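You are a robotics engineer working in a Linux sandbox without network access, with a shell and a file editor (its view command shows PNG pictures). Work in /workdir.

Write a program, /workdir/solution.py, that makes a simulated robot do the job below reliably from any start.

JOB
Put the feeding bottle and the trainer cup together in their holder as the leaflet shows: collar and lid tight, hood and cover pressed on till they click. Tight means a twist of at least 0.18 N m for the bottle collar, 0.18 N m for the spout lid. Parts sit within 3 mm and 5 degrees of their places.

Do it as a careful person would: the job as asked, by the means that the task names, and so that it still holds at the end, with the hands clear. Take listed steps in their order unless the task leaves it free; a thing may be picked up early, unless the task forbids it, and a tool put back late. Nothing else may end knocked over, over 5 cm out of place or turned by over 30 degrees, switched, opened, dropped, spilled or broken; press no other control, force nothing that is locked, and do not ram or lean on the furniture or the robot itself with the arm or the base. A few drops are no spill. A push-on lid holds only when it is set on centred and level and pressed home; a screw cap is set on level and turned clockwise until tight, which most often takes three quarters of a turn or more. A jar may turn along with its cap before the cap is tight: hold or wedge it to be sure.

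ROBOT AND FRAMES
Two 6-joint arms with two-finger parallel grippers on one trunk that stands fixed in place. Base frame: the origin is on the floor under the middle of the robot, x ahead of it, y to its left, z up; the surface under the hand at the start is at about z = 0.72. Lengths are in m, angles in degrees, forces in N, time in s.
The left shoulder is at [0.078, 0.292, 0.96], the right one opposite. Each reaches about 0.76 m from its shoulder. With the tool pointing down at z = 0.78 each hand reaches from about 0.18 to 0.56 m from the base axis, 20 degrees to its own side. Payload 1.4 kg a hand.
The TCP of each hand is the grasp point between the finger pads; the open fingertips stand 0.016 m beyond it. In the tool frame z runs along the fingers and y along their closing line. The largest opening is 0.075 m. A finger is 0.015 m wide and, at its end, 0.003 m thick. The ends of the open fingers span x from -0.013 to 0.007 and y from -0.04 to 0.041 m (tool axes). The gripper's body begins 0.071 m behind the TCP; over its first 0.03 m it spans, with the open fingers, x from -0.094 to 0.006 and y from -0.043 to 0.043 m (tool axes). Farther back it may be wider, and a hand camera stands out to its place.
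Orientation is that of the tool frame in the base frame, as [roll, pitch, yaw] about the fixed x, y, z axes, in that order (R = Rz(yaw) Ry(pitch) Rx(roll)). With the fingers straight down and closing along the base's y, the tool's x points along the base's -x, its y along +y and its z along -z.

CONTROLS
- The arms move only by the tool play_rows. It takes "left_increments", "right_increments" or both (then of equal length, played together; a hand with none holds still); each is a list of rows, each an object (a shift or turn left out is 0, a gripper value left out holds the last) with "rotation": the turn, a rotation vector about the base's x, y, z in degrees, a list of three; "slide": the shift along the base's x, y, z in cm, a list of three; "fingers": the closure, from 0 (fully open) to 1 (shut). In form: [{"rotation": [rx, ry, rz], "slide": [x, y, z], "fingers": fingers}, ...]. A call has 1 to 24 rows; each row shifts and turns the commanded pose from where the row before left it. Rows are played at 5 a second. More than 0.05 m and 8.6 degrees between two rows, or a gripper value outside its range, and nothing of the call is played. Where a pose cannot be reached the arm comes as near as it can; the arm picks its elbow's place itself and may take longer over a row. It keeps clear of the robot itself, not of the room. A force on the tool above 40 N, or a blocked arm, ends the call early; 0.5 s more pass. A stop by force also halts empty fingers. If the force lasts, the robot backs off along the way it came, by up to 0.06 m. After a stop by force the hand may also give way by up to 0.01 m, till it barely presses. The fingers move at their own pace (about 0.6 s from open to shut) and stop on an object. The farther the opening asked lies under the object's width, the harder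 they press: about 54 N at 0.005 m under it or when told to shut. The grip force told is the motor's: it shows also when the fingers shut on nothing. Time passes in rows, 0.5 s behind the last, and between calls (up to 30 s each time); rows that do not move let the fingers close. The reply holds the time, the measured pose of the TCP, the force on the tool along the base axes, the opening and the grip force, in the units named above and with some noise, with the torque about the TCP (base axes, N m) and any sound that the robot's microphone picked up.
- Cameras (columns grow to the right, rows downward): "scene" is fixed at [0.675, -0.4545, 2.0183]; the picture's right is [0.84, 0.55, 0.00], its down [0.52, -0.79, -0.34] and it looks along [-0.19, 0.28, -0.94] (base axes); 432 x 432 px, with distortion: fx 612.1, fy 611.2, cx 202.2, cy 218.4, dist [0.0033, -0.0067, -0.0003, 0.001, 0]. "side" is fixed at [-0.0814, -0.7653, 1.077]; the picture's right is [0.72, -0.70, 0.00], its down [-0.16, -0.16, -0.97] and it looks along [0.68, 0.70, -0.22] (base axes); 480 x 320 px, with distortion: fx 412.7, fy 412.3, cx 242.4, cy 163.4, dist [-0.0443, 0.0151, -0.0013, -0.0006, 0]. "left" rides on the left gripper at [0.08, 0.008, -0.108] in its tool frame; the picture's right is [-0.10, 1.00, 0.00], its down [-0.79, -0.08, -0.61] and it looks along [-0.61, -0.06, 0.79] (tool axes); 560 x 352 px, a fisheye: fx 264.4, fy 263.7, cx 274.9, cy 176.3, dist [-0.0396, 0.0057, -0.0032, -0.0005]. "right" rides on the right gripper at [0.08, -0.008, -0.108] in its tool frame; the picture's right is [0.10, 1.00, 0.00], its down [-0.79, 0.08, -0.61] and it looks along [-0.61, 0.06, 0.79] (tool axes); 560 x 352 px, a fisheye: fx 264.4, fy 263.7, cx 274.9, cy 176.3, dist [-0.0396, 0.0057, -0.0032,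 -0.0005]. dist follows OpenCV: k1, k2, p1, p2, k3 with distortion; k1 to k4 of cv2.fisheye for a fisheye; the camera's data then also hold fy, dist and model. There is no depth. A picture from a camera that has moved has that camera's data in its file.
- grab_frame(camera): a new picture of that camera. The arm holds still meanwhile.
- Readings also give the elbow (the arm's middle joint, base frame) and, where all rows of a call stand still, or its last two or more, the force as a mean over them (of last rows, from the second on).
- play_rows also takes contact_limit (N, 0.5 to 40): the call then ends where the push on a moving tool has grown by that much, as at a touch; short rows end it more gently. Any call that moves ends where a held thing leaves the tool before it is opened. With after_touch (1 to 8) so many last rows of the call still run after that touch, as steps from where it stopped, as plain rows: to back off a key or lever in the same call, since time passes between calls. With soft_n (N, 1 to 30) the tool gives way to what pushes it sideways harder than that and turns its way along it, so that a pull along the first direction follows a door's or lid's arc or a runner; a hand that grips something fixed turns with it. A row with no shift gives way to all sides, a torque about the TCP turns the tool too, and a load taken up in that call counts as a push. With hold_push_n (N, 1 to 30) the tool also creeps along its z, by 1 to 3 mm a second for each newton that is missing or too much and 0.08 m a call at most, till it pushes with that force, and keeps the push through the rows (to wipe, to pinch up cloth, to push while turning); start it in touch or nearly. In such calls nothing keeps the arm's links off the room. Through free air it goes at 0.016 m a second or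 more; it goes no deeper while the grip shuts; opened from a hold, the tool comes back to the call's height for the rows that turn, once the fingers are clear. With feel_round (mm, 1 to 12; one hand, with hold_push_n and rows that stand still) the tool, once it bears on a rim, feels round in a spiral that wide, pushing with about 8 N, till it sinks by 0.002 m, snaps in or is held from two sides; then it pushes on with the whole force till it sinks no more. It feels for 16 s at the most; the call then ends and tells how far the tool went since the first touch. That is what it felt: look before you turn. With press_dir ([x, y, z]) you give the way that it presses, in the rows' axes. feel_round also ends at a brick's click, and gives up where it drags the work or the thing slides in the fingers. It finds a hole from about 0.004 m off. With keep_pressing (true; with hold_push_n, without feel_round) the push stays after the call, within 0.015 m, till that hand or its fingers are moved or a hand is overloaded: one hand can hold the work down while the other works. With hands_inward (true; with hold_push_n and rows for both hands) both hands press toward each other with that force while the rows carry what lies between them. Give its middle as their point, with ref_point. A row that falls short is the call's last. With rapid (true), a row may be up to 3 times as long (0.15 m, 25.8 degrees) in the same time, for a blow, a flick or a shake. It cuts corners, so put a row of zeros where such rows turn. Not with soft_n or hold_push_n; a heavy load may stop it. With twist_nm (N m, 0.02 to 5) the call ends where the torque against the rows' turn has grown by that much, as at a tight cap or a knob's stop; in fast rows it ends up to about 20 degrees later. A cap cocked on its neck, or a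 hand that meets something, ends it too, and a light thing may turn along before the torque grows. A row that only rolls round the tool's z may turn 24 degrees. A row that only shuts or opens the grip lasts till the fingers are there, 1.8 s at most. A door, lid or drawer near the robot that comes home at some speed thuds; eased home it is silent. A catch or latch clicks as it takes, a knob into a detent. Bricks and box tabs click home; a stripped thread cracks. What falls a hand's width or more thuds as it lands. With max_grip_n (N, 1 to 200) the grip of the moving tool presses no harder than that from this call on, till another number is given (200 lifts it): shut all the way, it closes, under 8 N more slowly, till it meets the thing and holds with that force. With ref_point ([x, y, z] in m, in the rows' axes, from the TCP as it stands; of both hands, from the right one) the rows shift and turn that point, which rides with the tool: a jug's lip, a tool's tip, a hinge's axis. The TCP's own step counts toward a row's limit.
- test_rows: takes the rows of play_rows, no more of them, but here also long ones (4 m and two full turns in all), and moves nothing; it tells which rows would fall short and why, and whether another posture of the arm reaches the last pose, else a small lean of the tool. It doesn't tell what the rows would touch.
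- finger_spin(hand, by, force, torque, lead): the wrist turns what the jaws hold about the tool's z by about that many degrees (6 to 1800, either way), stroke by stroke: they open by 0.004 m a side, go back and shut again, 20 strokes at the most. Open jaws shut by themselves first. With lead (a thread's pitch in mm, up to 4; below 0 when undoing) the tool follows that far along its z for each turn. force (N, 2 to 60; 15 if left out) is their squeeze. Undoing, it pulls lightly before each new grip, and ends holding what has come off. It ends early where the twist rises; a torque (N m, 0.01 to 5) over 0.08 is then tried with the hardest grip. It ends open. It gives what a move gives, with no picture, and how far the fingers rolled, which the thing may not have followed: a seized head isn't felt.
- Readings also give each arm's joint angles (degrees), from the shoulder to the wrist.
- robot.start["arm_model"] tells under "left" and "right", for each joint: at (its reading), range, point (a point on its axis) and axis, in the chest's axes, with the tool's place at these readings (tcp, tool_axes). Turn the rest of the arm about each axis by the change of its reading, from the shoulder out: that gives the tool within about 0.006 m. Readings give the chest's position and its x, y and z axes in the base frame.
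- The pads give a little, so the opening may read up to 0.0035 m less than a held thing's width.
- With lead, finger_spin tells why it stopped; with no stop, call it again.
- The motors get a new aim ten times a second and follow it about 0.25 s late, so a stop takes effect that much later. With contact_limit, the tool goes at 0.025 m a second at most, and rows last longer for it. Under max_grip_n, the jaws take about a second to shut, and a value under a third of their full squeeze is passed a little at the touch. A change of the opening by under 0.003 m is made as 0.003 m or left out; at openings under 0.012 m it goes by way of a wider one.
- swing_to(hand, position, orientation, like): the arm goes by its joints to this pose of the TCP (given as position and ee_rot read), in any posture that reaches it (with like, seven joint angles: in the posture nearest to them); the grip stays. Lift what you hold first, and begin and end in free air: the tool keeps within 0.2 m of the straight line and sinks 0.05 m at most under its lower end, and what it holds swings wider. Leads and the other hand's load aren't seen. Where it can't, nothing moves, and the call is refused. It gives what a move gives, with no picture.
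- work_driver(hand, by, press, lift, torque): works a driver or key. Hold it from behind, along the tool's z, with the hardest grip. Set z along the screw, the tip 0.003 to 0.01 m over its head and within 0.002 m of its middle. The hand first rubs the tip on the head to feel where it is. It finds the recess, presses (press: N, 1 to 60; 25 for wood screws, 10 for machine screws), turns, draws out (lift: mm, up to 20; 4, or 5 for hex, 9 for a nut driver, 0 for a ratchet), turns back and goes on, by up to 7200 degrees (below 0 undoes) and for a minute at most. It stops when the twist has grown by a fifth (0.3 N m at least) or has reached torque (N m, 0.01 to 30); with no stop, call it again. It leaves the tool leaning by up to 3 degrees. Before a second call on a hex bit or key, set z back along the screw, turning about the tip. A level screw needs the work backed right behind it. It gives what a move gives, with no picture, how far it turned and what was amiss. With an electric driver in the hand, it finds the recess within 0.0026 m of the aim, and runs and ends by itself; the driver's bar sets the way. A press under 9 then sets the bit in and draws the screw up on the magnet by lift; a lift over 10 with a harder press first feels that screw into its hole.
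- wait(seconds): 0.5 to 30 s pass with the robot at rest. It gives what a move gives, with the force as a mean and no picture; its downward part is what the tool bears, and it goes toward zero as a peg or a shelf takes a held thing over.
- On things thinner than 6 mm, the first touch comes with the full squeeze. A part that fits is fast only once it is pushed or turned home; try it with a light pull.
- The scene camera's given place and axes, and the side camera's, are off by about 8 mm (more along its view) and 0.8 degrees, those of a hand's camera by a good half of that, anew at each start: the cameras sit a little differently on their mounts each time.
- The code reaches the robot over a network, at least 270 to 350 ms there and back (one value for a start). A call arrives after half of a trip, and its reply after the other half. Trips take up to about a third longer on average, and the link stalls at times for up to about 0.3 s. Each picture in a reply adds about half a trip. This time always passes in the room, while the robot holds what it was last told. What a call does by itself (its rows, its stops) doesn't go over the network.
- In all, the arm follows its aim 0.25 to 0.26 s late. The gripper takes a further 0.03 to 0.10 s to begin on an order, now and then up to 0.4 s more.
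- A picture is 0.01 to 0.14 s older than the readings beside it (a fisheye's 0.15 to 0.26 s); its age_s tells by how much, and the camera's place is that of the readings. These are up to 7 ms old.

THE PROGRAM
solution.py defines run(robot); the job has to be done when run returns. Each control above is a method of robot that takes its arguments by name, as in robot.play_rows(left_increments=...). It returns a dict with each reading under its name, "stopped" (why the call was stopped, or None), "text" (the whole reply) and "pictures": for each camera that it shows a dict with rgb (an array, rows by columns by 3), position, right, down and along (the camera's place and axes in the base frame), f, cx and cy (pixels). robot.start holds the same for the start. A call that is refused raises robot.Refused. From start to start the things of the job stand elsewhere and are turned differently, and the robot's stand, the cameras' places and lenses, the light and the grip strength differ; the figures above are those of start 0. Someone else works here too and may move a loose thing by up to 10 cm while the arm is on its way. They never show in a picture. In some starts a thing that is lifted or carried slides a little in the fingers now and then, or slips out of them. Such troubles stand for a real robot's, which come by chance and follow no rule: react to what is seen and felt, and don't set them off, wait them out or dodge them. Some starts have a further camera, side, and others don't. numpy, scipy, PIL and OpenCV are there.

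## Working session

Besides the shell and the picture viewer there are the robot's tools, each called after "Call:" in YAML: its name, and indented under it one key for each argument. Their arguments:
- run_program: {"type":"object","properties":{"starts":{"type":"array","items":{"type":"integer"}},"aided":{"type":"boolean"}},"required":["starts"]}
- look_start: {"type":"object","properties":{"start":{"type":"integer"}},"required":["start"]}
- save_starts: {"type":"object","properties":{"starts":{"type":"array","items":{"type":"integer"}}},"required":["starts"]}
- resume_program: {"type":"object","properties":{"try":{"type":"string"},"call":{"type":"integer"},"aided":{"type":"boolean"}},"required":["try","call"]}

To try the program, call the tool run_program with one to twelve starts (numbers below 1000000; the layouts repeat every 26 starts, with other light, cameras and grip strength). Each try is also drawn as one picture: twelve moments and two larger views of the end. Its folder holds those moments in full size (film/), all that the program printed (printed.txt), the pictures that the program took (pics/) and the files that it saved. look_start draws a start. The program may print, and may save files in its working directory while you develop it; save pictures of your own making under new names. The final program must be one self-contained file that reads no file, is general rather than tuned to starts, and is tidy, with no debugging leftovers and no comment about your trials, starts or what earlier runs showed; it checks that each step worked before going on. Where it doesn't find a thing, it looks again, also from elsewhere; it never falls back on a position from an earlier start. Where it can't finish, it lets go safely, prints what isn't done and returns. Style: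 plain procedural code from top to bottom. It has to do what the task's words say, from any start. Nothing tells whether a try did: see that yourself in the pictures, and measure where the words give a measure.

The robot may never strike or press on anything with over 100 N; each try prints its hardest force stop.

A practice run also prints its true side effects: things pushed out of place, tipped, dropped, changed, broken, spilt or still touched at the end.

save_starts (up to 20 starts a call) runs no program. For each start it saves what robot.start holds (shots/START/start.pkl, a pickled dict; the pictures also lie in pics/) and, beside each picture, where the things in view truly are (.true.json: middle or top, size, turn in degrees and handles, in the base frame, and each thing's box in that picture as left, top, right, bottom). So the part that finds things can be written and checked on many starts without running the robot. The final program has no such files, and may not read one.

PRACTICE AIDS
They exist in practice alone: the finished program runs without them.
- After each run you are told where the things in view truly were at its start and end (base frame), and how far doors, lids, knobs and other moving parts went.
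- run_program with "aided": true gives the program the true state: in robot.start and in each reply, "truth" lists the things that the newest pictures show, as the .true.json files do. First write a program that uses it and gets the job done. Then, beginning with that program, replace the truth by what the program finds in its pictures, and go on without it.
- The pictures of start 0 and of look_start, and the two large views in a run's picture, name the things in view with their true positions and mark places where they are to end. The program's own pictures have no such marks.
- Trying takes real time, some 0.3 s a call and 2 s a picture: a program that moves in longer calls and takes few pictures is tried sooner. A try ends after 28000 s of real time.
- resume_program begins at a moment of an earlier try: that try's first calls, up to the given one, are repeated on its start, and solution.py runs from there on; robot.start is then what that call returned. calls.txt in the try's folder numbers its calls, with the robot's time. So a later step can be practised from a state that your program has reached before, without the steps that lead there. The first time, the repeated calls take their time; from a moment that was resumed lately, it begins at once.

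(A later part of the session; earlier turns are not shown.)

```bash
cd /workdir && cat src/d_belief.py
```

```text
# ---------------------------------------------------------------- the arms' kinematics

JOINTS = [0, 1, 3, 4, 5, 6]
DOWN = np.diag([-1.0, 1.0, -1.0])
LEVER = np.array([1, 1, 1, 0.2, 0.2, 0.2])      # weighs a turn against a shift
ARMS = {}


def read_arm(start, hand):
    model, axes, chest = start["arm_model"][hand], np.array(start["chest axes"]).T, np.array(start["chest position"])
    u, _, v = np.linalg.svd(axes @ np.array(model["tool_axes"]).T)
    directions = unit(np.array(model["axis"])[JOINTS] @ axes.T)
    ARMS[hand] = dict(at=np.radians(model["at"])[JOINTS], range=np.radians(model["range"])[JOINTS], axes=directions,
                      skews=np.cross(np.eye(3), directions[:, None]), points=np.array(model["point"])[JOINTS] @ axes.T + chest,
                      tool=pose(axes @ model["tcp"] + chest, u @ v))


def forward(hand, angles):
    """The tool's pose, its Jacobian and the joints' places."""
    arm, T, points, axes = ARMS[hand], np.eye(4), [], []
    for point, axis, K, a in zip(arm["points"], arm["axes"], arm["skews"], angles - arm["at"]):
        points.append(T[:3, :3] @ point + T[:3, 3])
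        axes.append(T[:3, :3] @ axis)
        R = np.eye(3) + np.sin(a) * K + (1 - np.cos(a)) * K @ K
        T = T @ pose(point - R @ point, R)
    T, points, axes = T @ arm["tool"], np.array(points), np.array(axes)
    return T, np.vstack([np.cross(axes, T[:3, 3] - points).T, axes.T]), points


def joints_near(hand, target, angles, margin=0, rounds=3):
    """Joint angles that bring the tool to the target, this many degrees inside their limits and with the elbow well bent."""
    low, high = ARMS[hand]["range"].T + np.radians([[margin], [-margin]])
    low[2], weights = np.radians(10 + 12 * np.sqrt(margin)), LEVER ** 2
    for _ in range(rounds):
        T, J, _ = forward(hand, angles)
        miss, J = step_between(T, target), weights[:, None] * J
        if np.linalg.norm(LEVER * miss) < 2e-5:
            break
        for _ in range(4):
            change = np.linalg.solve(J.T @ J + 2e-6 * np.eye(6), J.T @ (weights * miss))
            blocked = (angles <= low) & (change < 0) | (angles >= high) & (change > 0)
            if not blocked.any():
                break
            J[:, blocked.argmax()] = 0
        angles = np.clip(angles + change * min(1, 0.6 / (abs(change).max() + 1e-9)), low, high)
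    return angles


# ---------------------------------------------------------------- what the program believes
# One Kalman filter holds each thing's pose, each camera's mount, and how far each hand truly is from its reading:
# the arm's "bend" (joint offsets, sag, a shift of the stand) and its "slack", which changes as it moves.

NOW = {}        # the robot and its latest readings
MEAN = {}       # poses (of a held thing and of a hand's camera: in the tool's frame) and the arms' error vectors
SLOT = {}       # where each entry of MEAN stands in the covariance
CARRIER = {}    # the hand that a part or a camera moves with
KNOWN = set()   # the things whose place is known
COV = np.zeros((160, 160))
SLACK = np.r_[[0.0008] * 3, np.radians([0.2] * 3)]


def spread(level, upward, lean, yaw):
    """Standard deviations of a pose from mm and degrees."""
    return np.r_[np.array([level, level, upward]) / 1000, np.radians([lean, lean, yaw])]


def believe(name, value, sigmas):
    if name not in SLOT:
        first = max((s.stop for s in SLOT.values()), default=0)
        SLOT[name] = slice(first, first + len(sigmas))
    MEAN[name] = value
    COV[SLOT[name], :] = COV[:, SLOT[name]] = 0
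    doubt(name, sigmas)


def doubt(name, sigmas):
    COV[SLOT[name], SLOT[name]] += np.diag(np.square(sigmas))


def shift_belief(origin, change):
    for name, value in origin.items():
        MEAN[name] = nudged(value, change[SLOT[name]]) if value.ndim == 2 else value + change[SLOT[name]]


def bend_slope(hand, angles):
    """How the tool's true pose departs from its reading with each of the arm's errors."""
    _, J, points = forward(hand, angles)
    masses = np.array([(points[1] + points[2]) / 2, (points[2] + points[3]) / 2, points[3], points[4], points[5]])
    weight_torque = [J[3:, j] @ np.cross(np.array([14, 10, 4, 4, 7])[j - 1:] @ (masses[j - 1:] - points[j]), -UP) for j in (1, 2, 3)]
    return np.c_[J, J[:, 1:4] * weight_torque, np.eye(6)]


def note(reply):
    """Takes in new readings."""
    NOW["reply"] = reply
    NOW["clicked"] = NOW.get("clicked") or "snap" in reply.get("heard", "")
    for hand in HANDS:
        read = pose(reply[hand + "_position"], Rotation.from_euler("xyz", reply[hand + "_ee_rot"], degrees=True).as_matrix())
        angles = joints_near(hand, read, np.radians(reply[hand + "_joint angles"])[JOINTS])
        if hand in NOW:
            moved = step_between(NOW[hand]["read"], read)
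            keep = np.exp(-np.linalg.norm(moved[:3]) / 0.06 - np.linalg.norm(moved[3:]) / 0.5)
            slack = SLOT[hand + " slack"]
            MEAN[hand + " slack"] = keep * MEAN[hand + " slack"]
            COV[slack, :] *= keep
            COV[:, slack] *= keep
            doubt(hand + " slack", SLACK * np.sqrt(1 - keep ** 2))
        state = NOW.setdefault(hand, dict(command=read))
        state.update(read=read, angles=angles, bend=bend_slope(hand, angles), opening=reply[hand + "_opening"])
    return reply


def tool_error(hand, bend):
    return bend @ MEAN[hand + " bend"] + MEAN[hand + " slack"]


def pose_of(name):
    """Where a thing, a camera or a hand's tool truly is."""
    if name in HANDS:
        return nudged(NOW[name]["read"], tool_error(name, NOW[name]["bend"]))
    return pose_of(CARRIER[name]) @ MEAN[name] if name in CARRIER else MEAN[name]


def pose_slope(name):
    """How that pose changes with the filter's state (6 rows)."""
    slope, frame = np.zeros((6, len(COV))), np.eye(4)
    if name in HANDS:
        slope[:, SLOT[name + " bend"]], slope[:, SLOT[name + " slack"]] = NOW[name]["bend"], np.eye(6)
        return slope
    if name in CARRIER:
        slope, frame = pose_slope(CARRIER[name]), pose_of(CARRIER[name])
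        slope[:3] += np.cross(slope[3:].T, frame[:3, :3] @ MEAN[name][:3, 3]).T
    slope[:, SLOT[name]] = np.kron(np.eye(2), frame[:3, :3])
    return slope


def attach(name, carrier, sigmas):
    """From now on the part moves with this hand or thing (None: with nothing)."""
    T, slope, frame = pose_of(name), pose_slope(name), pose_of(carrier) if carrier else np.eye(4)
    CARRIER.pop(name, None)
    MEAN[name] = inverse(frame) @ T
    if carrier:
        CARRIER[name] = carrier
        carried = pose_slope(name)
        carried[:, SLOT[name]] = 0
        slope -= carried
    change = np.eye(len(COV))
    change[SLOT[name]] = np.kron(np.eye(2), frame[:3, :3].T) @ slope
    COV[:] = change @ COV @ change.T
    doubt(name, sigmas)


def impose(name, slope, miss, sigmas):
    """Takes in what must hold for a part's pose on its carrier: slope @ its change = miss."""
    H = np.zeros((len(miss), len(COV)))
    H[:, SLOT[name]] = slope
    gain = COV @ H.T @ inverse(H @ COV @ H.T + np.diag(np.square(sigmas)))
    shift_belief(dict(MEAN), gain @ miss)
    COV[:] -= gain @ H @ COV


def centre_in_fingers(name):
    """A round part that is gripped stands midway between the fingers and square to their closing line."""
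    centre, axis = MEAN[name][:3, 3], MEAN[name][:3, 2]
    closing, to_pads = np.array([0.0, 1.0, 0.0]), axis * (axis @ (PADS - centre))
    slope = [np.r_[closing, np.cross(to_pads, closing)], np.r_[0, 0, 0, np.cross(axis, closing)]]
    impose(name, slope, -np.array([(centre + to_pads)[1], axis[1]]), [0.0005, np.radians(0.7)])


def loosen(name, slide, pivot):
    """A gripped part may have slid along the pads (mm) or pivoted about the closing line (degrees)."""
    closing = np.array([0.0, 1.0, 0.0])
    swing = np.radians(pivot) * np.r_[np.cross(closing, MEAN[name][:3, 3] - PADS), closing]
    COV[SLOT[name], SLOT[name]] += np.outer(swing, swing)
    doubt(name, np.r_[slide / 1000 * np.array([1, 0.1, 1]), np.radians([0.1, 0, 0.1])])


def start_belief(robot):
    for table in (NOW, MEAN, SLOT, CARRIER, KNOWN):
        table.clear()
    start = robot.start
    NOW["robot"] = robot
    for hand in HANDS:
        read_arm(start, hand)
        believe(hand + " bend", np.zeros(15), np.r_[np.radians([0.7, 1.5, 1.5, 2.5, 2.5, 2.5, 0.15, 0.2, 0.7]), spread(3, 3, 0.4, 0.4)])
        believe(hand + " slack", np.zeros(6), SLACK)
    note(start)
    for hand in HANDS:
        CARRIER[hand + " camera"] = hand
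        believe(hand + " camera", inverse(NOW[hand]["read"]) @ camera_pose(start["pictures"][hand]), spread(4.5, 5.5, 0.35, 0.35))
    believe("scene camera", camera_pose(start["pictures"]["scene"]), spread(8, 12, 0.7, 0.7))
    for name in SHAPES:
        believe(name, pose((0.48, 0, TRAY_TOP)), np.zeros(6))


def scene_things(camera):
    things = {name: (SHAPES[name], pose_of(name)) for name in SHAPES if name in KNOWN}
    for name in SOFT:
        if name in things and CARRIER.get(name) in HANDS:
            closing, squash = MEAN[name][1, :3], np.clip(1 - NOW[CARRIER[name]]["opening"] / SOFT[name], 0, 0.4)
            things[name] = (SHAPES[name], pose_of(name) @ pose(rotation=np.eye(3) - squash * np.outer(closing, closing)))
    for hand in HANDS:
        things[hand] = (gripper_solids(NOW[hand]["opening"]) + (WRIST if hand != camera else []), pose_of(hand))
    return things


def take_picture(camera):
    return prepare(dict(NOW["robot"].grab_frame(camera=camera)["pictures"][camera], name=camera))


def measure(pic, wanted, reach, widest):
    """Seeks the wanted things' edge points in a picture. Returns for each its thing, how its pixel moves with the state,
    how far it was sought, where it was found and how strongly, how much it counts, and whether the colours fit."""
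    camera = pic["name"] + " camera"
    eye = pose_of(camera)
    edges = expected_edges(pic, eye, scene_things(pic["name"]), [name for name in wanted if name in SHAPES or name == pic["name"]])
    if len(edges["points"]) < 5:
        return None
    uv, normal, slope = edge_geometry(pic, eye, edges)
    J = -np.c_[slope, np.cross(edges["points"] - eye[:3, 3], slope)] @ pose_slope(camera)
    width, weight = np.zeros(len(uv)), np.zeros(len(uv))
    for name in np.unique(edges["name"]):
        rows, key = edges["name"] == name, (camera, name)
        J[rows] += np.c_[slope[rows], np.cross(edges["points"][rows] - pose_of(name)[:3, 3], slope[rows])] @ pose_slope(name)
        unsure = np.sqrt(((J[rows] @ COV) * J[rows]).sum(1).max())
        reach[key] = max(2, 0.6 * reach[key]) if key in reach else np.clip(2.5 * unsure + 1.5, 3.3, widest)
        width[rows], weight[rows] = reach[key], 1 / max(2, rows.sum() / 25)
    offset, strength, colour_fits = find_edges(pic, uv, normal, edges, width)
    sure = np.where(np.linalg.norm(edges["contrast"], axis=1) > 0.12, 1, 0.35)
    return edges["name"], J, width, offset, strength, sure, weight, colour_fits


def match(pics, wanted, first=0.0, widest=22):
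    """Moves the belief till the wanted things' outlines lie on the pictures' edges.
    Returns the information gained, and for each thing the share of its edge points that were found and their number."""
    origin, change = dict(MEAN), np.zeros(len(COV)) + first
    shift_belief(origin, change)
    reach, information, shares = {}, np.zeros_like(COV), {}
    for _ in range(9):
        measured = [rows for rows in (measure(pic, wanted, reach, widest) for pic in pics) if rows]
        if not measured:
            break
        names, J, width, left, strength, sure, weight, colour_fits = map(np.concatenate, zip(*measured))
        weight *= sure * np.clip((strength - 0.015) / 0.05, 0, 1) / (width / 5) ** 2
        offset = left + J @ change
        for scale in (0.8, 0.4, 0.25):
            robust = weight / (1 + (left / (scale * width)) ** 2)
            information = J.T @ (robust[:, None] * J)
            change = COV @ np.linalg.solve(np.eye(len(COV)) + information @ COV, J.T @ (robust * offset))
            left = offset - J @ change
        shift_belief(origin, change)
        found = (abs(left) < 0.9) & (strength > 0.03) | colour_fits
        shares = {name: (np.average(found, weights=sure * (names == name)), (names == name).sum()) for name in wanted if name in names}
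        if width.max() <= 2:
            break
    return information, shares


def fit(pics, wanted, first=0.0, widest=22):
    """Updates the belief from pictures. Returns those of the wanted things that they confirm, and those that they contradict."""
    origin, wanted, missed = dict(MEAN), sorted(wanted), set()
    for _ in range(3):
        information, shares = match(pics, wanted, first, widest)
        poor = {name for name, (share, _) in shares.items() if share < 0.4}
        missed |= {name for name in poor if shares[name][1] >= 30}
        if not poor:
            COV[:] = COV @ np.linalg.inv(np.eye(len(COV)) + information @ COV)
            COV[:] = (COV + COV.T) / 2
            return {name for name, (share, count) in shares.items() if share > 0.5 and count >= 20}, missed
        MEAN.update(origin)
        wanted = [name for name in wanted if name not in poor]
    return set(), missed


# ---------------------------------------------------------------- finding things

def find_fingers(hand, pictures):
    """Places a hand's camera on its mount by the open fingers, which stay dark through all pictures. True if they are found."""
    pic = prepare(dict(pictures[0], rgb=np.max([pic["rgb"] for pic in pictures], 0), name=hand))
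    camera, slot = pose_of(hand + " camera"), SLOT[hand + " camera"]
    uv, normal, slope = edge_geometry(pic, camera, expected_edges(pic, camera, scene_things(hand), [hand]))
    shifts = np.random.default_rng(0).normal(0, 0.005, (12000, 3))
    across = -shifts @ (slope @ pose_of(hand)[:3, :3]).T
    inside, outside = (pixels_at(pic["colours"], uv + normal * (across + side)[..., None]).mean(-1) for side in (-2.5, 2.5))
    first = np.zeros(len(COV))
    first[slot][:3] = shifts[np.clip(outside - inside - np.maximum(0, inside - 0.4), -0.2, 0.25).mean(1).argmax()]
    return hand in fit([pic], [hand], first, 5)[0]


def register(pic, name):
    """A rough search for the holder, or for the tray with it. Returns the change of the state that puts it there, and its score."""
    rim = np.array([(s * 0.11, y, 0, s, 0, 0) for s in (-1, 1) for y in np.linspace(-0.27, 0.27, 14)]
                   + [(x, s * 0.28, 0, 0, s, 0) for s in (-1, 1) for x in np.linspace(-0.1, 0.1, 8)])
    plate = np.array([(s * 0.037, y, 0.004, -s, 0, 0) for s in (-1, 1) for y in np.linspace(-0.08, 0.08, 7)]
                     + [(x, s * 0.09, 0.004, 0, -s, 0) for s in (-1, 1) for x in (-0.025, 0, 0.025)])
    middle, rim_weight = (HOLDER_ON_TRAY, 0.5) if name == "tray" else ((0, 0, 0), 0)
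    borders = np.r_[rim, plate + np.r_[middle, 0, 0, 0]]
    points = np.r_[borders[:, :3] + 0.012 * borders[:, 3:], borders[:, :3] - 0.012 * borders[:, 3:], [np.add(middle, (0, -0.052, 0.01))]]
    features = cv2.GaussianBlur(np.dstack([np.minimum(pic["colours"].min(2), 0.8), likeness(pic["colours"], GREEN)]), (0, 0), 2.5)
    camera, seen_from, T = pose_of(pic["name"] + " camera"), pose_slope(pic["name"] + " camera"), pose_of(name)
    slope = pose_slope(name) - seen_from
    slope[:3] -= np.cross(seen_from[3:].T, T[:3, 3] - camera[:3, 3]).T
    prior = slope @ COV @ slope.T + 1e-12 * np.eye(6)
    random = np.random.default_rng(0)
    steps = random.multivariate_normal(np.zeros(6), 1.5 * prior, 12000)
    for keep in (60, 40, 30, 20, 1):
        placed = np.einsum("sij,nj->sni", turn(steps[:, 3:]) @ T[:3, :3], points) + T[:3, 3] + steps[:, None, :3]
        uv = project(pic, apply(inverse(camera), placed))
        values = pixels_at(features, uv) * in_picture(pic, uv)[..., None]
        n = len(borders)
        both = in_picture(pic, uv[:, :n]) & in_picture(pic, uv[:, n:-1])
        contrast = np.clip((values[:, :n, 0] - values[:, n:-1, 0]) / 0.3, -0.5, 1) * both
        score = rim_weight * contrast[:, :len(rim)].mean(1) + 0.35 * contrast[:, len(rim):].mean(1) + 0.15 * values[:, -1, 1]
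        best = steps[np.argsort(-score)[:keep]]
        jitter = random.multivariate_normal(np.zeros(6), prior, 2000) * random.uniform(0.02, 0.35, (2000, 1))
        steps = np.r_[best, best[random.integers(keep, size=2000)] + jitter]
    return COV @ slope.T @ np.linalg.solve(prior, best[0]), score.max()


def ground_at(points):
    """The height of the tray or the table under these points."""
    return np.where((abs(apply(inverse(pose_of("tray")), points)[..., :2]) < (0.11, 0.28)).all(-1), TRAY_TOP, TABLE)


def rest_pose(name, lean):
    """A part as it stands or lies at the origin, tipped about the x axis by this many degrees."""
    R = turn(np.radians([lean, 0, 0]))
    surface = SURFACE[name] @ R.T
    return pose((0, -surface[:, 1].mean() * (lean > 0), -surface[:, 2].min() if lean or name == "ring" else 0), R)


def silhouette(solid, T, eye, depth):
    """Thirty points just inside the outline of a solid placed at T, followed by thirty just outside."""
    eye = apply(inverse(T), eye)
    rows = outline(solid, eye, 0.004)
    across = unit(np.cross(rows[:, :3] - eye, rows[:, 3:6]))
    across *= np.sign((across * rows[:, 6:9]).sum(1))[:, None] * depth
    rim = np.flatnonzero(~np.isfinite(ray_hits(solid, eye, unit(rows[:, :3] + across - eye))))
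    chosen = rim[np.linspace(0, len(rim) - 1, 30).astype(int)]
    return apply(T, np.r_[rows[chosen, :3] - across[chosen], rows[chosen, :3] + across[chosen]])


def likely_poses(pic, name, lean):
    """Poses on a grid round the tray in which the outline and colour of a part with this lean suit the picture best."""
    camera, solid = pose_of(pic["name"] + " camera"), SHAPES[name][0]
    xs, ys = np.arange(-0.25, 0.13, 0.004), np.arange(-0.42, 0.42, 0.004)
    places = apply(pose_of("tray"), np.stack(np.meshgrid(xs, ys, [0], indexing="ij"), -1).reshape(-1, 3))
    places[:, 2] = ground_at(places)
    if name == "ring" and not lean:
        places[np.linalg.norm(places - apply(pose_of("tray"), RING_POST), axis=1) < 0.012, 2] += RING_POST_LIFT
    rests = [pose(rotation=yaw_turn(heading)) @ rest_pose(name, lean) for heading in (range(0, 360, 12) if lean % 180 else [0])]
    to_eye = camera[:3, 3] - places
    distance, bearings = np.hypot(to_eye[:, 0], to_eye[:, 1]), turn(np.arctan2(to_eye[:, 1], to_eye[:, 0])[:, None] * UP)
    neutral, score = np.ptp(solid["colour"]) < 0.1, np.zeros((len(places), len(rests)))
    features = np.dstack([likeness(pic["colours"], solid["colour"]), pic["colours"].mean(2)])
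    middles = project(pic, apply(inverse(camera), places + 0.02 * UP))
    visible = in_picture(pic, middles) & (distance < 0.35) & (pixels_at(maximum_filter(features[..., 0], 90), middles) > 0.5)
    for band in np.unique(np.round(distance[visible] / 0.05)):
        cells = np.flatnonzero(visible & (np.round(distance / 0.05) == band))
        eye = np.array([distance[cells].mean(), 0, to_eye[cells, 2].mean()])
        for column, rest in enumerate(rests):
            points = silhouette(solid, rest, eye, 0.0015 if name == "ring" else 0.0028)
            uv = project(pic, apply(inverse(camera), points @ bearings[cells].transpose(0, 2, 1) + places[cells, None]))
            inside, outside = np.split(pixels_at(features, uv), 2, axis=1)
            drop = inside - outside
            evidence = inside[..., 0] * np.clip(abs(drop[..., 1]) / 0.12, 0, 1) if neutral else drop[..., 0]
            score[cells, column] = (evidence * in_picture(pic, uv[:, :30])).mean(1)
    peak = score == maximum_filter(score.reshape(len(xs), len(ys), -1), (7, 7, 3), mode="wrap").reshape(score.shape)
    best = sorted(np.argwhere(peak & (score > 0.25)), key=lambda at: -score[tuple(at)])[:40]
    return [pose(places[cell], bearings[cell]) @ rests[column] for cell, column in best]


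def handle_yaw(pic, place):
    """The direction in which the ring's handles show."""
    yaws = np.arange(-90, 90, 3)
    points = [(s * x / 1000, 0, z / 1000) for x, z in [(31, 3)] + HANDLE for s in (-1, 1)]
    uv = project(pic, apply(inverse(pose_of(pic["name"] + " camera")), np.array([apply(pose(place, yaw_turn(a)), points) for a in yaws])))
    return yaws[gaussian_filter1d(pixels_at(likeness(pic["colours"], ORANGE), uv).mean(1), 1, mode="wrap").argmax()]


def best_fit(pics, name, starts, sigmas):
    """Matches a part to the pictures from each of these poses. Returns for each how well it fits above ground, and where it ends."""
    origin, before, known, trials = dict(MEAN), COV.copy(), set(KNOWN), []
    KNOWN.add(name)
    for T in starts:
        believe(name, T, sigmas)
        share, count = match(pics, [name])[1].get(name, (0, 0))
        points = apply(pose_of(name), SURFACE[name])
        sunk = (ground_at(points) - points[:, 2]).max()
        trials.append((share * min(1, count / 30) - 60 * max(0, sunk - 0.002), MEAN[name]))
        MEAN.update(origin)
    COV[:] = before
    KNOWN.intersection_update(known)
    return trials


def forget(name):
    attach(name, None, np.zeros(6))
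    KNOWN.discard(name)


def has_room(name, T):
    """Whether a part could rest at T without being inside the holder or another part."""
    on_holder = (abs(apply(inverse(pose_of("holder")) @ T, SURFACE[name])[:, :2]) < (0.037, 0.09)).all(1)
    middles = {other: apply(pose_of(other), SURFACE[other].mean(0))[:2] for other in loose_parts()}
    return on_holder.mean() < 0.2 and all(np.linalg.norm(apply(T, SURFACE[name].mean(0))[:2] - middle) > 0.03 for middle in middles.values())


def candidates(pic, name, leans, perches=()):
    """Poses in which a part suits the picture: at rest anywhere with one of these leans, or near one of the perches.
    Each comes with its score, from which the less likely kinds of rest lose a little, and with its spread."""
    sigmas = spread(2, 3, 4, 5)
    trials = [(share - 0.15, T, sigmas) for share, T in best_fit([pic], name, perches, sigmas)]
    for lean in leans:
        sigmas = spread(4, 3, 6, 7) if lean % 180 else spread(3, 2, 3, 4) if name == "ring" else spread(3, 1, 0.5, 0)
        starts = [T for T in likely_poses(pic, name, lean) if has_room(name, T)][:8 if lean % 180 else 4]
        if name == "ring" and not lean:
            starts = [pose(T[:3, 3], yaw_turn(handle_yaw(pic, T[:3, 3]))) for T in starts]
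        trials += [(share - 0.08 * (lean > 0) - 0.12 * (lean == 180), T, sigmas) for share, T in best_fit([pic], name, starts, sigmas)]
    return [trial for trial in trials if trial[0] > 0.55]


def accept(name, trials):
    """Believes the best of the candidates. True if there is one."""
    if trials:
        believe(name, *max(trials, key=lambda trial: trial[0])[1:])
        KNOWN.add(name)
    return bool(trials)


def search(pic, name, leans=(0,), perches=()):
    forget(name)
    return accept(name, candidates(pic, name, leans, perches))


def follow_slide(pics, name):
    """Tries whether a held part has swung round or slid down in the fingers, and keeps what suits the pictures best."""
    down, sigmas = -pose_of(CARRIER[name])[2, :3] * (1, 0, 1), np.r_[0.0015, 0.0004, 0.0015, np.radians([0.5, 2, 0.5])]
    trials = []
    for slides, angles in (((0,), (0, -5, 5)), ((-4, 4, 8, 13, 18, 24), (0,)), ((0, 6, 12, 18), (-22, -11, 11, 22))):
        starts = [pose(PADS, turn(np.radians([0, angle, 0]))) @ pose(slide / 1000 * down - PADS) @ MEAN[name] for slide in slides for angle in angles]
        for share, T in best_fit(pics, name, starts, sigmas):
            change = np.linalg.norm(step_between(MEAN[name], T) / sigmas)
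            trials.append((share - 0.035 * np.sqrt(change), change, T))
        score, change, found = max(trials, key=lambda trial: trial[0])
        if score > 0.62:
            break
    if change > 1.5 and score > 0.45:
        if change > 4: print('NOTE slide', name, len(pics), '%.2f %.2f' % (trials[0][0], score), step_between(MEAN[name], found) * [1e3, 1e3, 1e3, 57, 57, 57])
        believe(name, found, sigmas)


def find_tray(pic):
    """Places the camera of this picture by the tray and its holder. True if they are found."""
    if "tray" not in KNOWN:
        believe("tray", pose((0.48, 0, TRAY_TOP)), spread(90, 0, 0, 15))
    origin, before, known = dict(MEAN), COV.copy(), set(KNOWN)
    first, score = register(pic, "tray")
    if "tray" not in KNOWN:
        shift_belief(origin, first)
        believe("tray", MEAN["tray"], spread(20, 0, 0, 3))
        believe("holder", MEAN["tray"] @ pose(HOLDER_ON_TRAY), spread(20, 0, 0, 3))
        KNOWN.update(("tray", "holder"))
        first = 0.0
    if score > 0.35 and {"tray", "holder"} <= fit([pic], KNOWN | set(HANDS), first, 12)[0]:
        return True
    MEAN.update(origin)
    COV[:] = before
    KNOWN.intersection_update(known)
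    return False


def find_holder(pic):
    """Finds the holder again if it has been moved."""
    last, before, sigmas = MEAN["holder"], COV.copy(), spread(5, 0.5, 0.1, 4)
    believe("holder", last, spread(50, 0, 0, 20))
    moved = nudged(last, register(pic, "holder")[0][SLOT["holder"]])
    COV[:] = before
    (unmoved, _), (share, found) = best_fit([pic], "holder", [last, moved], sigmas)
    if share > max(0.6, unmoved + 0.2):
        print('NOTE holder', unmoved, share, step_between(last, found))
        believe("holder", found, sigmas)


def loose_parts():
    return {name for name in PARTS if name in KNOWN and name not in CARRIER}


def look(*hands):
    """Takes a picture with each of these hands' cameras and learns from them. Returns the things that they confirm."""
    pics = [take_picture(hand) for hand in hands]
    held = {name for name in KNOWN if CARRIER.get(name) in HANDS}
    for name in KNOWN - held:
        doubt(name, spread(0.2 if name in PARTS else 0.02, 0.02, 0.01, 0.01))
    if "ring" in KNOWN and COV[SLOT["ring"], SLOT["ring"]][5, 5] > 0.1:
        ring, sigmas = pose_of("ring"), np.sqrt(np.diag(COV)[SLOT["ring"]])
        change = wrapped(handle_yaw(pics[0], ring[:3, 3]) - yaw_of(ring), 180)
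        believe("ring", MEAN["ring"] @ pose(rotation=yaw_turn(change)), np.r_[sigmas[:5], np.radians(4)])
    confirmed, missed = fit(pics, KNOWN - held | set(hands))
    if "holder" in missed:
        find_holder(pics[0])
    for name in held:
        follow_slide(pics, name)
        loosen(name, 0.4, 0.8)
        confirmed |= fit(pics, [name])[0]
    for name in sorted(missed & loose_parts()):
        last = MEAN[name]
        if level_distance(last, pose_of(hands[0] + " camera")) < 0.3 and not search(pics[0], name):
            believe(name, last, spread(2, 1, 1, 3))
            KNOWN.add(name)
    return confirmed
```

```bash
cd /workdir && cat src/a_geom.py src/b_shapes.py src/c_edges.py
```

```text
from contextlib import suppress
from itertools import product

import numpy as np
import cv2
from numpy.linalg import inv as inverse
from scipy.ndimage import gaussian_filter1d, maximum_filter
from scipy.spatial import ConvexHull
from scipy.spatial.transform import Rotation

UP = np.array([0.0, 0.0, 1.0])


# ---------------------------------------------------------------- poses (4 x 4 matrices)

def unit(v):
    return v / (np.linalg.norm(v, axis=-1, keepdims=True) + 1e-12)


def turn(vector):
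    return Rotation.from_rotvec(vector).as_matrix()


def pose(position=(0, 0, 0), rotation=np.eye(3)):
    T = np.eye(4)
    T[:3, :3], T[:3, 3] = rotation, position
    return T


def apply(T, points):
    return np.asarray(points) @ T[:3, :3].T + T[:3, 3]


def nudged(T, step):
    """T shifted by step[:3] and turned about its own origin by the rotation vector step[3:]."""
    return pose(T[:3, 3] + step[:3], turn(step[3:]) @ T[:3, :3])


def step_between(A, B):
    """The step that nudges A onto B."""
    return np.r_[B[:3, 3] - A[:3, 3], Rotation.from_matrix(B[:3, :3] @ A[:3, :3].T).as_rotvec()]


def raised(T, height):
    return pose(T[:3, 3] + height * UP, T[:3, :3])


def level_distance(A, B):
    return np.linalg.norm(A[:2, 3] - B[:2, 3])


def yaw_turn(degrees):
    return turn(np.radians(degrees) * UP)


def lean_of(T):
    return np.degrees(np.arccos(np.clip(T[2, 2], -1, 1)))


def yaw_of(T):
    return np.degrees(np.arctan2(T[1, 0], T[0, 0]))


def wrapped(degrees, period=360):
    return (degrees + period / 2) % period - period / 2


# ---------------------------------------------------------------- cameras

def camera_pose(pic):
    u, _, v = np.linalg.svd(np.c_[pic["right"], pic["down"], pic["along"]])
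    return pose(pic["position"], u @ v)


def project(pic, X):
    """Pixels of points given in the camera's frame."""
    k, x, y, z = pic["dist"], X[..., 0], X[..., 1], X[..., 2]
    if pic["model"] == "fisheye":
        r = np.hypot(x, y) + 1e-12
        angle = np.minimum(np.arctan2(r, z), 1.6)
        a2 = angle * angle
        scale = angle * (1 + a2 * (k[0] + a2 * (k[1] + a2 * (k[2] + a2 * k[3])))) / r
        x, y = x * scale, y * scale
    else:
        x, y = x / np.maximum(z, 1e-3), y / np.maximum(z, 1e-3)
        r2 = np.minimum(x * x + y * y, 1.0)
        scale = 1 + r2 * (k[0] + r2 * (k[1] + r2 * k[4]))
        x, y = (x * scale + 2 * k[2] * x * y + k[3] * (r2 + 2 * x * x),
                y * scale + 2 * k[3] * x * y + k[2] * (r2 + 2 * y * y))
    return np.stack([pic["cx"] + pic["f"] * x, pic["cy"] + pic["fy"] * y], -1)


def in_picture(pic, uv, margin=3):
    height, width = pic["rgb"].shape[:2]
    inside = (uv[..., 0] > margin) & (uv[..., 0] < width - 1 - margin) & (uv[..., 1] > margin) & (uv[..., 1] < height - 1 - margin)
    if pic["model"] == "fisheye":
        inside &= np.hypot(uv[..., 0] - pic["cx"], uv[..., 1] - pic["cy"]) < 0.475 * width - margin
    return inside


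def pixels_at(image, uv):
    """Bilinear samples of a float32 image at pixel positions of any shape."""
    flat = uv.reshape(-1, 2).astype(np.float32)
    padded = np.vstack([flat, np.zeros((-len(flat) % 512 or 512, 2), np.float32)]).reshape(-1, 512, 2)
    values = cv2.remap(image, padded, None, cv2.INTER_LINEAR, borderMode=cv2.BORDER_REPLICATE)
    return values.reshape((-1,) + image.shape[2:])[:len(flat)].reshape(uv.shape[:-1] + image.shape[2:])


# ---------------------------------------------------------------- solids, their outlines and their shadows

def turned(profile, colour, at=(0, 0, 0), axis=(0, 0, 1), creases=(), outlined=True):
    """A solid of revolution. The profile (radius, height in mm) runs up the outside and down the inside."""
    axis = unit(np.array(axis, float))
    across = unit(np.cross([0.6, 0.8, 0], axis))
    frame = pose(np.array(at) / 1000, np.c_[across, np.cross(axis, across), axis])
    return dict(profile=np.array(profile) / 1000, frame=frame, colour=colour, creases=creases, outlined=outlined)


def rod(a, b, radius, colour):
    along = np.subtract(b, a)
    return turned([(radius, 0), (radius, np.linalg.norm(along))], colour, a, along)


def block(corners, colour, outlined=True):
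    """A convex solid, given by its corners in mm."""
    corners = np.array(corners, float) / 1000
    hull = ConvexHull(corners)
    edges = [(*np.delete(face, k), i, j) for i, face in enumerate(hull.simplices) for k, j in enumerate(hull.neighbors[i])
             if i < j and hull.equations[i, :3] @ hull.equations[j, :3] < 0.9999]
    return dict(corners=corners, planes=hull.equations, edges=edges, frame=np.eye(4), colour=colour, outlined=outlined)


def box(xs, ys, zs, colour, outlined=True):
    return block([(x, y, z) for x in xs for y in ys for z in zs], colour, outlined)


def outline(solid, eye, spacing):
    """Points where a solid may show an edge to the eye, as rows: point, tangent, outward direction, is a crease."""
    rows = [np.zeros((0, 10))]

    def add(points, tangent, outward, crease):
        n = len(points)
        rows.append(np.c_[points, np.broadcast_to(tangent, (n, 3)), np.broadcast_to(outward, (n, 3)), np.broadcast_to(crease, n)])

    def add_line(a, b, outward):
        n = int(np.linalg.norm(b - a) / spacing + 0.5)
        s = (np.arange(n) + 0.5) / max(n, 1)
        add(a + s[:, None] * (b - a), unit(b - a), outward, 0)

    if "corners" in solid:
        facing = solid["planes"] @ np.r_[eye, 1] > 0
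        for a, b, i, j in solid["edges"]:
            if facing[i] != facing[j]:
                add_line(solid["corners"][a], solid["corners"][b], unit(solid["planes"][i, :3] + solid["planes"][j, :3]))
        return np.vstack(rows)
    r, z = solid["profile"].T
    nr, nz = unit(np.c_[np.diff(z), -np.diff(r)]).T
    distance, bearing = np.hypot(*eye[:2]) + 1e-9, np.arctan2(eye[1], eye[0])
    for i in range(len(nr)):
        grazing = (r[i] - nz[i] * (eye[2] - z[i]) / nr[i]) / distance if nr[i] > 0.1 else 2
        for a in bearing + np.array([-1, 1]) * np.arccos(grazing) if abs(grazing) < 1 else ():
            c, s = np.cos(a), np.sin(a)
            add_line(np.array([r[i] * c, r[i] * s, z[i]]), np.array([r[i + 1] * c, r[i + 1] * s, z[i + 1]]), [nr[i] * c, nr[i] * s, nz[i]])
    for i in range(1, len(nr)):
        n = int(2 * np.pi * r[i] / spacing) + 1
        a = bearing + 2 * np.pi * np.arange(n) / n
        c, s = np.cos(a), np.sin(a)
        below, above = (nr[j] * (distance * np.cos(a - bearing) - r[i]) + nz[j] * (eye[2] - z[i]) > 0 for j in (i - 1, i))
        convex = nr[i - 1] * nz[i] - nz[i - 1] * nr[i] > 0
        keep = (below != above) & convex | below & above & (i in solid["creases"])
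        c, s, mr, mz = c[keep], s[keep], nr[i - 1] + nr[i], nz[i - 1] + nz[i]
        add(np.c_[r[i] * c, r[i] * s, z[i] + 0 * c], np.c_[-s, c, 0 * c], unit(np.c_[mr * c, mr * s, mz + 0 * c]), (below & above)[keep])
    return np.vstack(rows)


def ray_hits(solid, eye, rays):
    """How far each ray from the eye goes before it meets the solid (inf where it misses)."""
    with np.errstate(all="ignore"):
        if "corners" in solid:
            slope = rays @ solid["planes"][:, :3].T
            t = -(solid["planes"] @ np.r_[eye, 1]) / slope
            near, far = np.where(slope < 0, t, 0).max(1), np.where(slope > 0, t, np.inf).min(1)
            return np.where(near < far, near, np.inf)
        r, z = solid["profile"].T
        rise = np.where(abs(np.diff(z)) < 1e-5, 1e-5, np.diff(z))
        k = np.diff(r) / rise
        at_eye, growth = r[:-1] + k * (eye[2] - z[:-1]), rays[:, 2:] * k
        a = (rays[:, :2] ** 2).sum(1, keepdims=True) - growth ** 2
        b = rays[:, :2] @ eye[:2, None] - at_eye * growth
        root = np.sqrt(b * b - a * (eye[:2] @ eye[:2] - at_eye ** 2))
        t = np.stack([(-b - root) / a, (-b + root) / a])
        part = (eye[2] + t * rays[:, 2:] - z[:-1]) / rise
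        return np.where((t > 0) & (part >= 0) & (part <= 1), t, np.inf).min((0, 2))


# ---------------------------------------------------------------- the things of the job (mm, origin in the middle of the foot)

WHITE, GREY, DARK, BACKDROP = (1.0, 1.0, 1.0), (0.7, 0.7, 0.7), (0.33, 0.33, 0.33), (0.88, 0.88, 0.88)
GREEN, PINK, PURPLE = (0.3, 0.62, 0.17), (0.95, 0.47, 0.66), (0.66, 0.45, 0.85)
SKY, BLUE, AMBER, ORANGE = (0.36, 0.56, 0.8), (0.12, 0.38, 0.76), (0.8, 0.52, 0.17), (1.0, 0.52, 0.14)
HANDLE = [(35.4, -0.3), (49, -3.1), (55, -14.1), (53.9, -27.9), (46, -41)]

SHAPES = {
    "tray": [box((-106.5, 106.5), (-276, 276), (-5, -0.05), DARK, False),
             turned([(9, 0), (9, 34.7), (0, 34.7)], DARK, (72, 30, 0)),
             turned([(15.7, 0), (15.7, 50), (23.1, 51), (23.1, 59.4), (0, 59.4)], DARK, (40, -228, 0)),
             *[rod((s * 106.5, -268, 2.1), (s * 106.5, 268, 2.1), 4.4, DARK) for s in (-1, 1)],
             *[rod((-98, s * 276.1, 2.1), (98, s * 276.1, 2.1), 4.4, DARK) for s in (-1, 1)]],
    "holder": [box((-36.7, 36.7), (-90, 90), (3.6, 4.3), WHITE),
               turned([(31.1, 4), (31.1, 22.2), (28.4, 22.2), (28.4, 4)], WHITE, (0, 52, 0)),
               turned([(33.2, 4), (33.2, 22.2), (30.5, 22.2), (30.5, 4)], WHITE, (0, -52, 0)),
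               turned([(0, 5), (24, 5), (24, 5.1), (0, 5.1)], GREEN, (0, -52, 0))],
    "bottle": [turned([(0, 0.8), (25, 0.8), (25.9, 4.8), (25.9, 103), (22.2, 107.2), (18.2, 113.5), (18.2, 128), (15.3, 128), (15.3, 113)], GREY)],
    "vent": [turned([(0, 0), (4, 0), (4, 66.5), (13.5, 72.5), (14.6, 78.5), (17.8, 78.5), (17.8, 80.6), (8.3, 80.6), (8.3, 90.5), (0, 90.5)], BLUE)],
    "teat": [turned([(0, 0.5), (17.8, 0.5), (17.8, 2.8), (13.5, 2.8), (13.5, 13.5), (11.8, 18.2), (6.6, 25.9), (5.7, 31.9), (5.6, 38.3),
                     (4.7, 41), (0, 41)], AMBER)],
    "collar": [turned([(0, 0.3), (24.5, 0.3), (24.5, 18.4), (19.6, 18.4), (19.6, 22.7), (18, 24), (14.1, 24), (14.1, 16), (19, 16), (19, 0.3)],
                      GREY, creases=(2, 6))],
    "hood": [turned([(0, 0.5), (23.8, 0.5), (23.6, 13.1), (21.6, 26.2), (19.9, 37.6), (15.9, 45), (0, 45)], SKY)],
    "cup": [turned([(0, 1.5), (27, 1.5), (27.9, 4.8), (27.9, 67.7), (25.3, 68.9), (22.2, 68.9), (22.2, 90), (19.5, 90), (19.5, 3), (0, 3)],
                   GREEN, creases=(7,))],
    "ring": [turned([(23.4, 2), (23.4, 0.3), (28.3, 0.3), (28.3, 4.6), (23.4, 4.6), (23.4, 2)], ORANGE),
             *[box((s * 27, s * 37), (-5.6, 5.6), (0.3, 4.6), ORANGE) for s in (-1, 1)],
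             *[rod((s * a[0], 0, a[1]), (s * b[0], 0, b[1]), 4.8, ORANGE) for s in (-1, 1) for a, b in zip(HANDLE, HANDLE[1:])]],
    "lid": [turned([(0, 1), (28, 1), (28, 22.2), (23.2, 22.2), (23.2, 26.5), (14.4, 30.1), (0, 30.1)], PINK, creases=(2, 4)),
            turned([(12, 30), (7.5, 49), (0, 49)], WHITE, outlined=False)],
    "cover": [turned([(0, 0.6), (27.3, 0.6), (27.3, 12.7), (24.7, 21.6), (21.5, 29.7), (18.9, 34.2), (0, 34.2)], PURPLE)],
}
PARTS = ["bottle", "vent", "teat", "collar", "hood", "cup", "ring", "lid", "cover"]
HANDS = ["left", "right"]
TABLE, TRAY_TOP = 0.72, 0.725
HOLDER_ON_TRAY = (-0.03, 0, 0)
RING_POST, RING_POST_LIFT = (0.04, -0.228, 0), 0.011     # on its post the ring is this much higher than on its handles
LEANS = dict(bottle=(0, 6, 90, 180), vent=(0, 80), teat=(0, 108), collar=(0, 90, 180), hood=(0, 98, 180), cup=(0, 6, 90, 180), ring=(0, 63, 180),
             lid=(0, 90, 127), cover=(0, 100, 180))      # the angles at which each part can come to rest
SOFT = dict(teat=0.0267, hood=0.0463, cover=0.0533)      # the opening of the fingers under which these parts are squashed
LEAFLET = np.array([(0.13 + 0.39 * z, y, z) for z in np.arange(0, 0.28, 0.02) for y in np.arange(-0.46, 0.46, 0.02)])

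# Sections through a finger, in the tool's frame: z, x of its far and near edge, y of its inner and outer face.
FINGER = [(16, 0.5, 5, 0, 2.5), (10.4, -7.6, 6.3, 0, 3.1), (-14, -29.3, 7.2, 0.7, 6.9), (-44, -56, 7.7, 2.5, 18.5), (-71, -80, 8, 0, 24)]
PADS = np.array([0.0, 0.0, 0.008])
PALM = [box((-94, 8), (-50, 50), (-105, -68), DARK, False), box((-10, 8), (-45, 45), (-70, -50), DARK, False)]
WRIST = [box((-85, -5), (-40, 40), (-260, -100), DARK, False), box((-10, 100), (-24, 24), (-130, -90), DARK, False)]


def gripper_solids(opening):
    solids = []
    for side in (-1, 1):
        sections = [[(x, side * (500 * opening + y), z) for x in (far, near) for y in (inner, outer)] for z, far, near, inner, outer in FINGER]
        solids += [block(sections[0] + sections[1] + sections[2], DARK), block(sections[2] + sections[3], DARK),
                   block(sections[3] + sections[4], DARK, False)]
    return solids + PALM


def surface_points(solids, pace=0.012):
    points = []
    for solid in solids:
        if "corners" in solid:
            for a, b in (solid["corners"][list(edge[:2])] for edge in solid["edges"]):
                points.append(np.linspace(a, b, int(np.linalg.norm(b - a) / pace) + 2))
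            continue
        for a, b in zip(solid["profile"], solid["profile"][1:]):
            for r, z in np.linspace(a, b, int(np.linalg.norm(b - a) / 0.008) + 2):
                angles = np.linspace(0, 2 * np.pi, int(r * 900) + 1, endpoint=False)
                points.append(apply(solid["frame"], np.c_[r * np.cos(angles), r * np.sin(angles), z + 0 * angles]))
    return np.vstack(points)


SURFACE = {name: surface_points(solids, 0.003 if name == "ring" else 0.012) for name, solids in SHAPES.items()}
TRAY_RELIEF = surface_points(SHAPES["tray"][1:])


def height_of(name):
    return SURFACE[name][:, 2].max()


# ---------------------------------------------------------------- edges in pictures

def prepare(pic):
    """Adds copies of the picture with its colour cast and exposure taken out: one for colours, one for edges."""
    rgb = pic["rgb"].astype(np.float32)
    sample = rgb[::4, ::4].reshape(-1, 3)
    sample = sample[sample.mean(1) > 25]
    cast_colour = np.median(sample / sample.mean(1, keepdims=True), axis=0)
    pic["colours"] = (rgb / cast_colour * 0.88 / np.percentile(sample.mean(1), 85)).astype(np.float32)
    pic["image"] = pic["colours"] ** 1.7
    return pic


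def placed_solids(things):
    """(thing's name, solid, solid's pose) for all solids of things given as {name: (solids, pose)}."""
    return [(name, solid, T @ solid["frame"]) for name, (solids, T) in things.items() for solid in solids]


def cast(solids, eye, rays):
    """Distance along each ray to each solid."""
    return np.stack([ray_hits(solid, apply(inverse(T), eye), rays @ inverse(T)[:3, :3].T) for _, solid, T in solids], 1)


def expected_edges(pic, camera, things, wanted):
    """The edges of the wanted things that the camera should see, with the colours on both sides."""
    solids, eye = placed_solids(things), camera[:3, 3]
    parts = [np.zeros((0, 11))]
    for index, (name, solid, T) in enumerate(solids):
        if name in wanted and solid["outlined"]:
            spacing = 0.006 if name == "tray" else 3.0 * np.linalg.norm(T[:3, 3] - eye) / pic["f"]
            rows = outline(solid, apply(inverse(T), eye), spacing)
            parts.append(np.c_[apply(T, rows[:, :3]), rows[:, 3:6] @ T[:3, :3].T, rows[:, 6:9] @ T[:3, :3].T, rows[:, 9:], np.full(len(rows), index)])
    rows = np.vstack(parts)
    rows = rows[in_picture(pic, project(pic, apply(inverse(camera), rows[:, :3])))]
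    points, crease, own = rows[:, :3], rows[:, 9] > 0, rows[:, 10].astype(int)
    sight, distance = unit(points - eye), np.linalg.norm(points - eye, axis=1)
    across = unit(np.cross(sight, rows[:, 3:6]))
    across *= np.where((across * rows[:, 6:9]).sum(1) < 0, -1, 1)[:, None]
    colours = np.array([solid["colour"] for _, solid, _ in solids] + [BACKDROP])
    seen, sides = np.ones(len(rows), bool), []
    for offset in (-1.5, 0.0, 2.5):
        hits = cast(solids, eye, unit(sight + offset / pic["f"] * across))
        if offset:
            sides.append(np.where(np.isfinite(hits.min(1)), hits.argmin(1), -1))
            hits[np.arange(len(rows)), own] = np.inf
        seen &= hits.min(1) > distance - (0.006 if offset else 0.002)
    seen &= (colours[own] != DARK).any(1) | (colours[sides[1]] != DARK).any(1)
    contrast = colours[own] - colours[sides[1]]
    pale = (np.ptp(colours, axis=1) < 0.1) & (colours[:, 0] > 0.5)
    contrast[crease | pale[own] & pale[sides[1]]] = 0
    return dict(points=points[seen], across=across[seen], contrast=contrast[seen], colour=colours[own][seen],
                name=np.array([name for name, _, _ in solids])[own][seen], tangent=rows[seen, 3:6])


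def edge_geometry(pic, camera, edges):
    """Pixel and picture normal of each edge point, and how its pixel moves along that normal with the point."""
    X = apply(inverse(camera), edges["points"])
    uv = project(pic, X)
    slope = np.stack([(project(pic, X + 1e-5 * axis) - uv) / 1e-5 for axis in camera[:3, :3]], 2)
    along = unit(np.einsum("nij,nj->ni", slope, edges["tangent"]))
    normal = np.c_[-along[:, 1], along[:, 0]]
    normal *= np.where(np.einsum("ni,nij,nj->n", normal, slope, edges["across"]) < 0, -1, 1)[:, None]
    return uv, normal, np.einsum("ni,nij->nj", normal, slope)


def likeness(colours, colour):
    """How much each pixel looks like a thing of this colour, from 0 to 1."""
    light = colours.mean(-1)
    chroma = (colours - light[..., None]) / (light[..., None] + 0.08)
    saturation = np.linalg.norm(chroma, axis=-1)
    own = (np.array(colour) - np.mean(colour)) / (np.mean(colour) + 0.08)
    if np.ptp(colour) < 0.1:
        return np.clip((0.25 - saturation) / 0.1, 0, 1) * np.clip((light - 0.35) / 0.15, 0, 1)
    hue = np.clip((chroma @ unit(own) / (saturation + 1e-6) - 0.88) / 0.08, 0, 1)
    return (hue * np.clip(saturation / np.linalg.norm(own) * 3 - 0.75, 0, 1)).astype(np.float32)


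def colour_ends(pic, line, colours):
    """How clearly each thing's own colour ends at each point of its line, be it in light or in shadow."""
    ends = np.zeros(line.shape[:2])
    for colour in np.unique(colours[np.ptp(colours, axis=1) > 0.1], axis=0):
        rows = (colours == colour).all(1)
        own = likeness(pixels_at(pic["colours"], line[rows]), colour)
        ends[rows, 5:-5] = np.clip(own[:, :-10] - own[:, 10:], 0, 1)
    return ends


def find_edges(pic, uv, normal, edges, reach):
    """For each expected edge: the offset (pixels along its normal) of the best match in the picture, its strength,
    and whether the thing's colour ends where it is expected to."""
    most = np.ceil(np.max(reach)) + 3.5
    s = np.arange(-most, most + 0.1, 0.5)
    line = uv[:, None] + s[:, None] * normal[:, None]
    side = np.c_[-normal[:, 1], normal[:, 0]][:, None]
    profile = sum(pixels_at(pic["image"], line + k * side) for k in (-1, 0, 1)) / 3
    fall = -2 * gaussian_filter1d(profile, 1.4, axis=1, order=1, mode="nearest")
    contrast, ends = edges["contrast"], colour_ends(pic, line, edges["colour"])
    known = np.linalg.norm(contrast, axis=1) > 0.12
    wanted = contrast - 0.6 * contrast.mean(1, keepdims=True)
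    score = np.where(known[:, None], np.einsum("nsc,nc->ns", fall, unit(wanted)), abs(fall.sum(2)) / np.sqrt(3))
    score = np.maximum(score, np.linalg.norm(fall, axis=2) * np.clip(2 * ends - 0.4, 0, 1))
    score *= np.where(known & (ends.max(1) > 0.6), 0.3 + 0.7 * np.clip(2 * ends, 0, 1).T, 1).T
    peak = np.zeros_like(score, bool)
    peak[:, 1:-1] = (score[:, 1:-1] > score[:, :-2]) & (score[:, 1:-1] >= score[:, 2:])
    reach = np.broadcast_to(reach, len(uv))[:, None]
    rank = np.where(peak & (abs(s) <= reach + 0.5) & in_picture(pic, line, 1), score * np.exp(-0.7 * (s / reach) ** 2), 0)
    best = np.clip(rank.argmax(1), 1, len(s) - 2)
    a, b, c = (score[np.arange(len(uv)), best + k] for k in (-1, 0, 1))
    strength = b / np.sqrt(profile[np.arange(len(uv)), best].mean(1) + 0.05)
    offset = s[best] + 0.25 * np.clip((c - a) / (2 * b - a - c + 1e-9), -1, 1)
    return offset, np.where(rank.max(1, initial=0) > 0, strength, 0), ends[:, len(s) // 2] > 0.5
```

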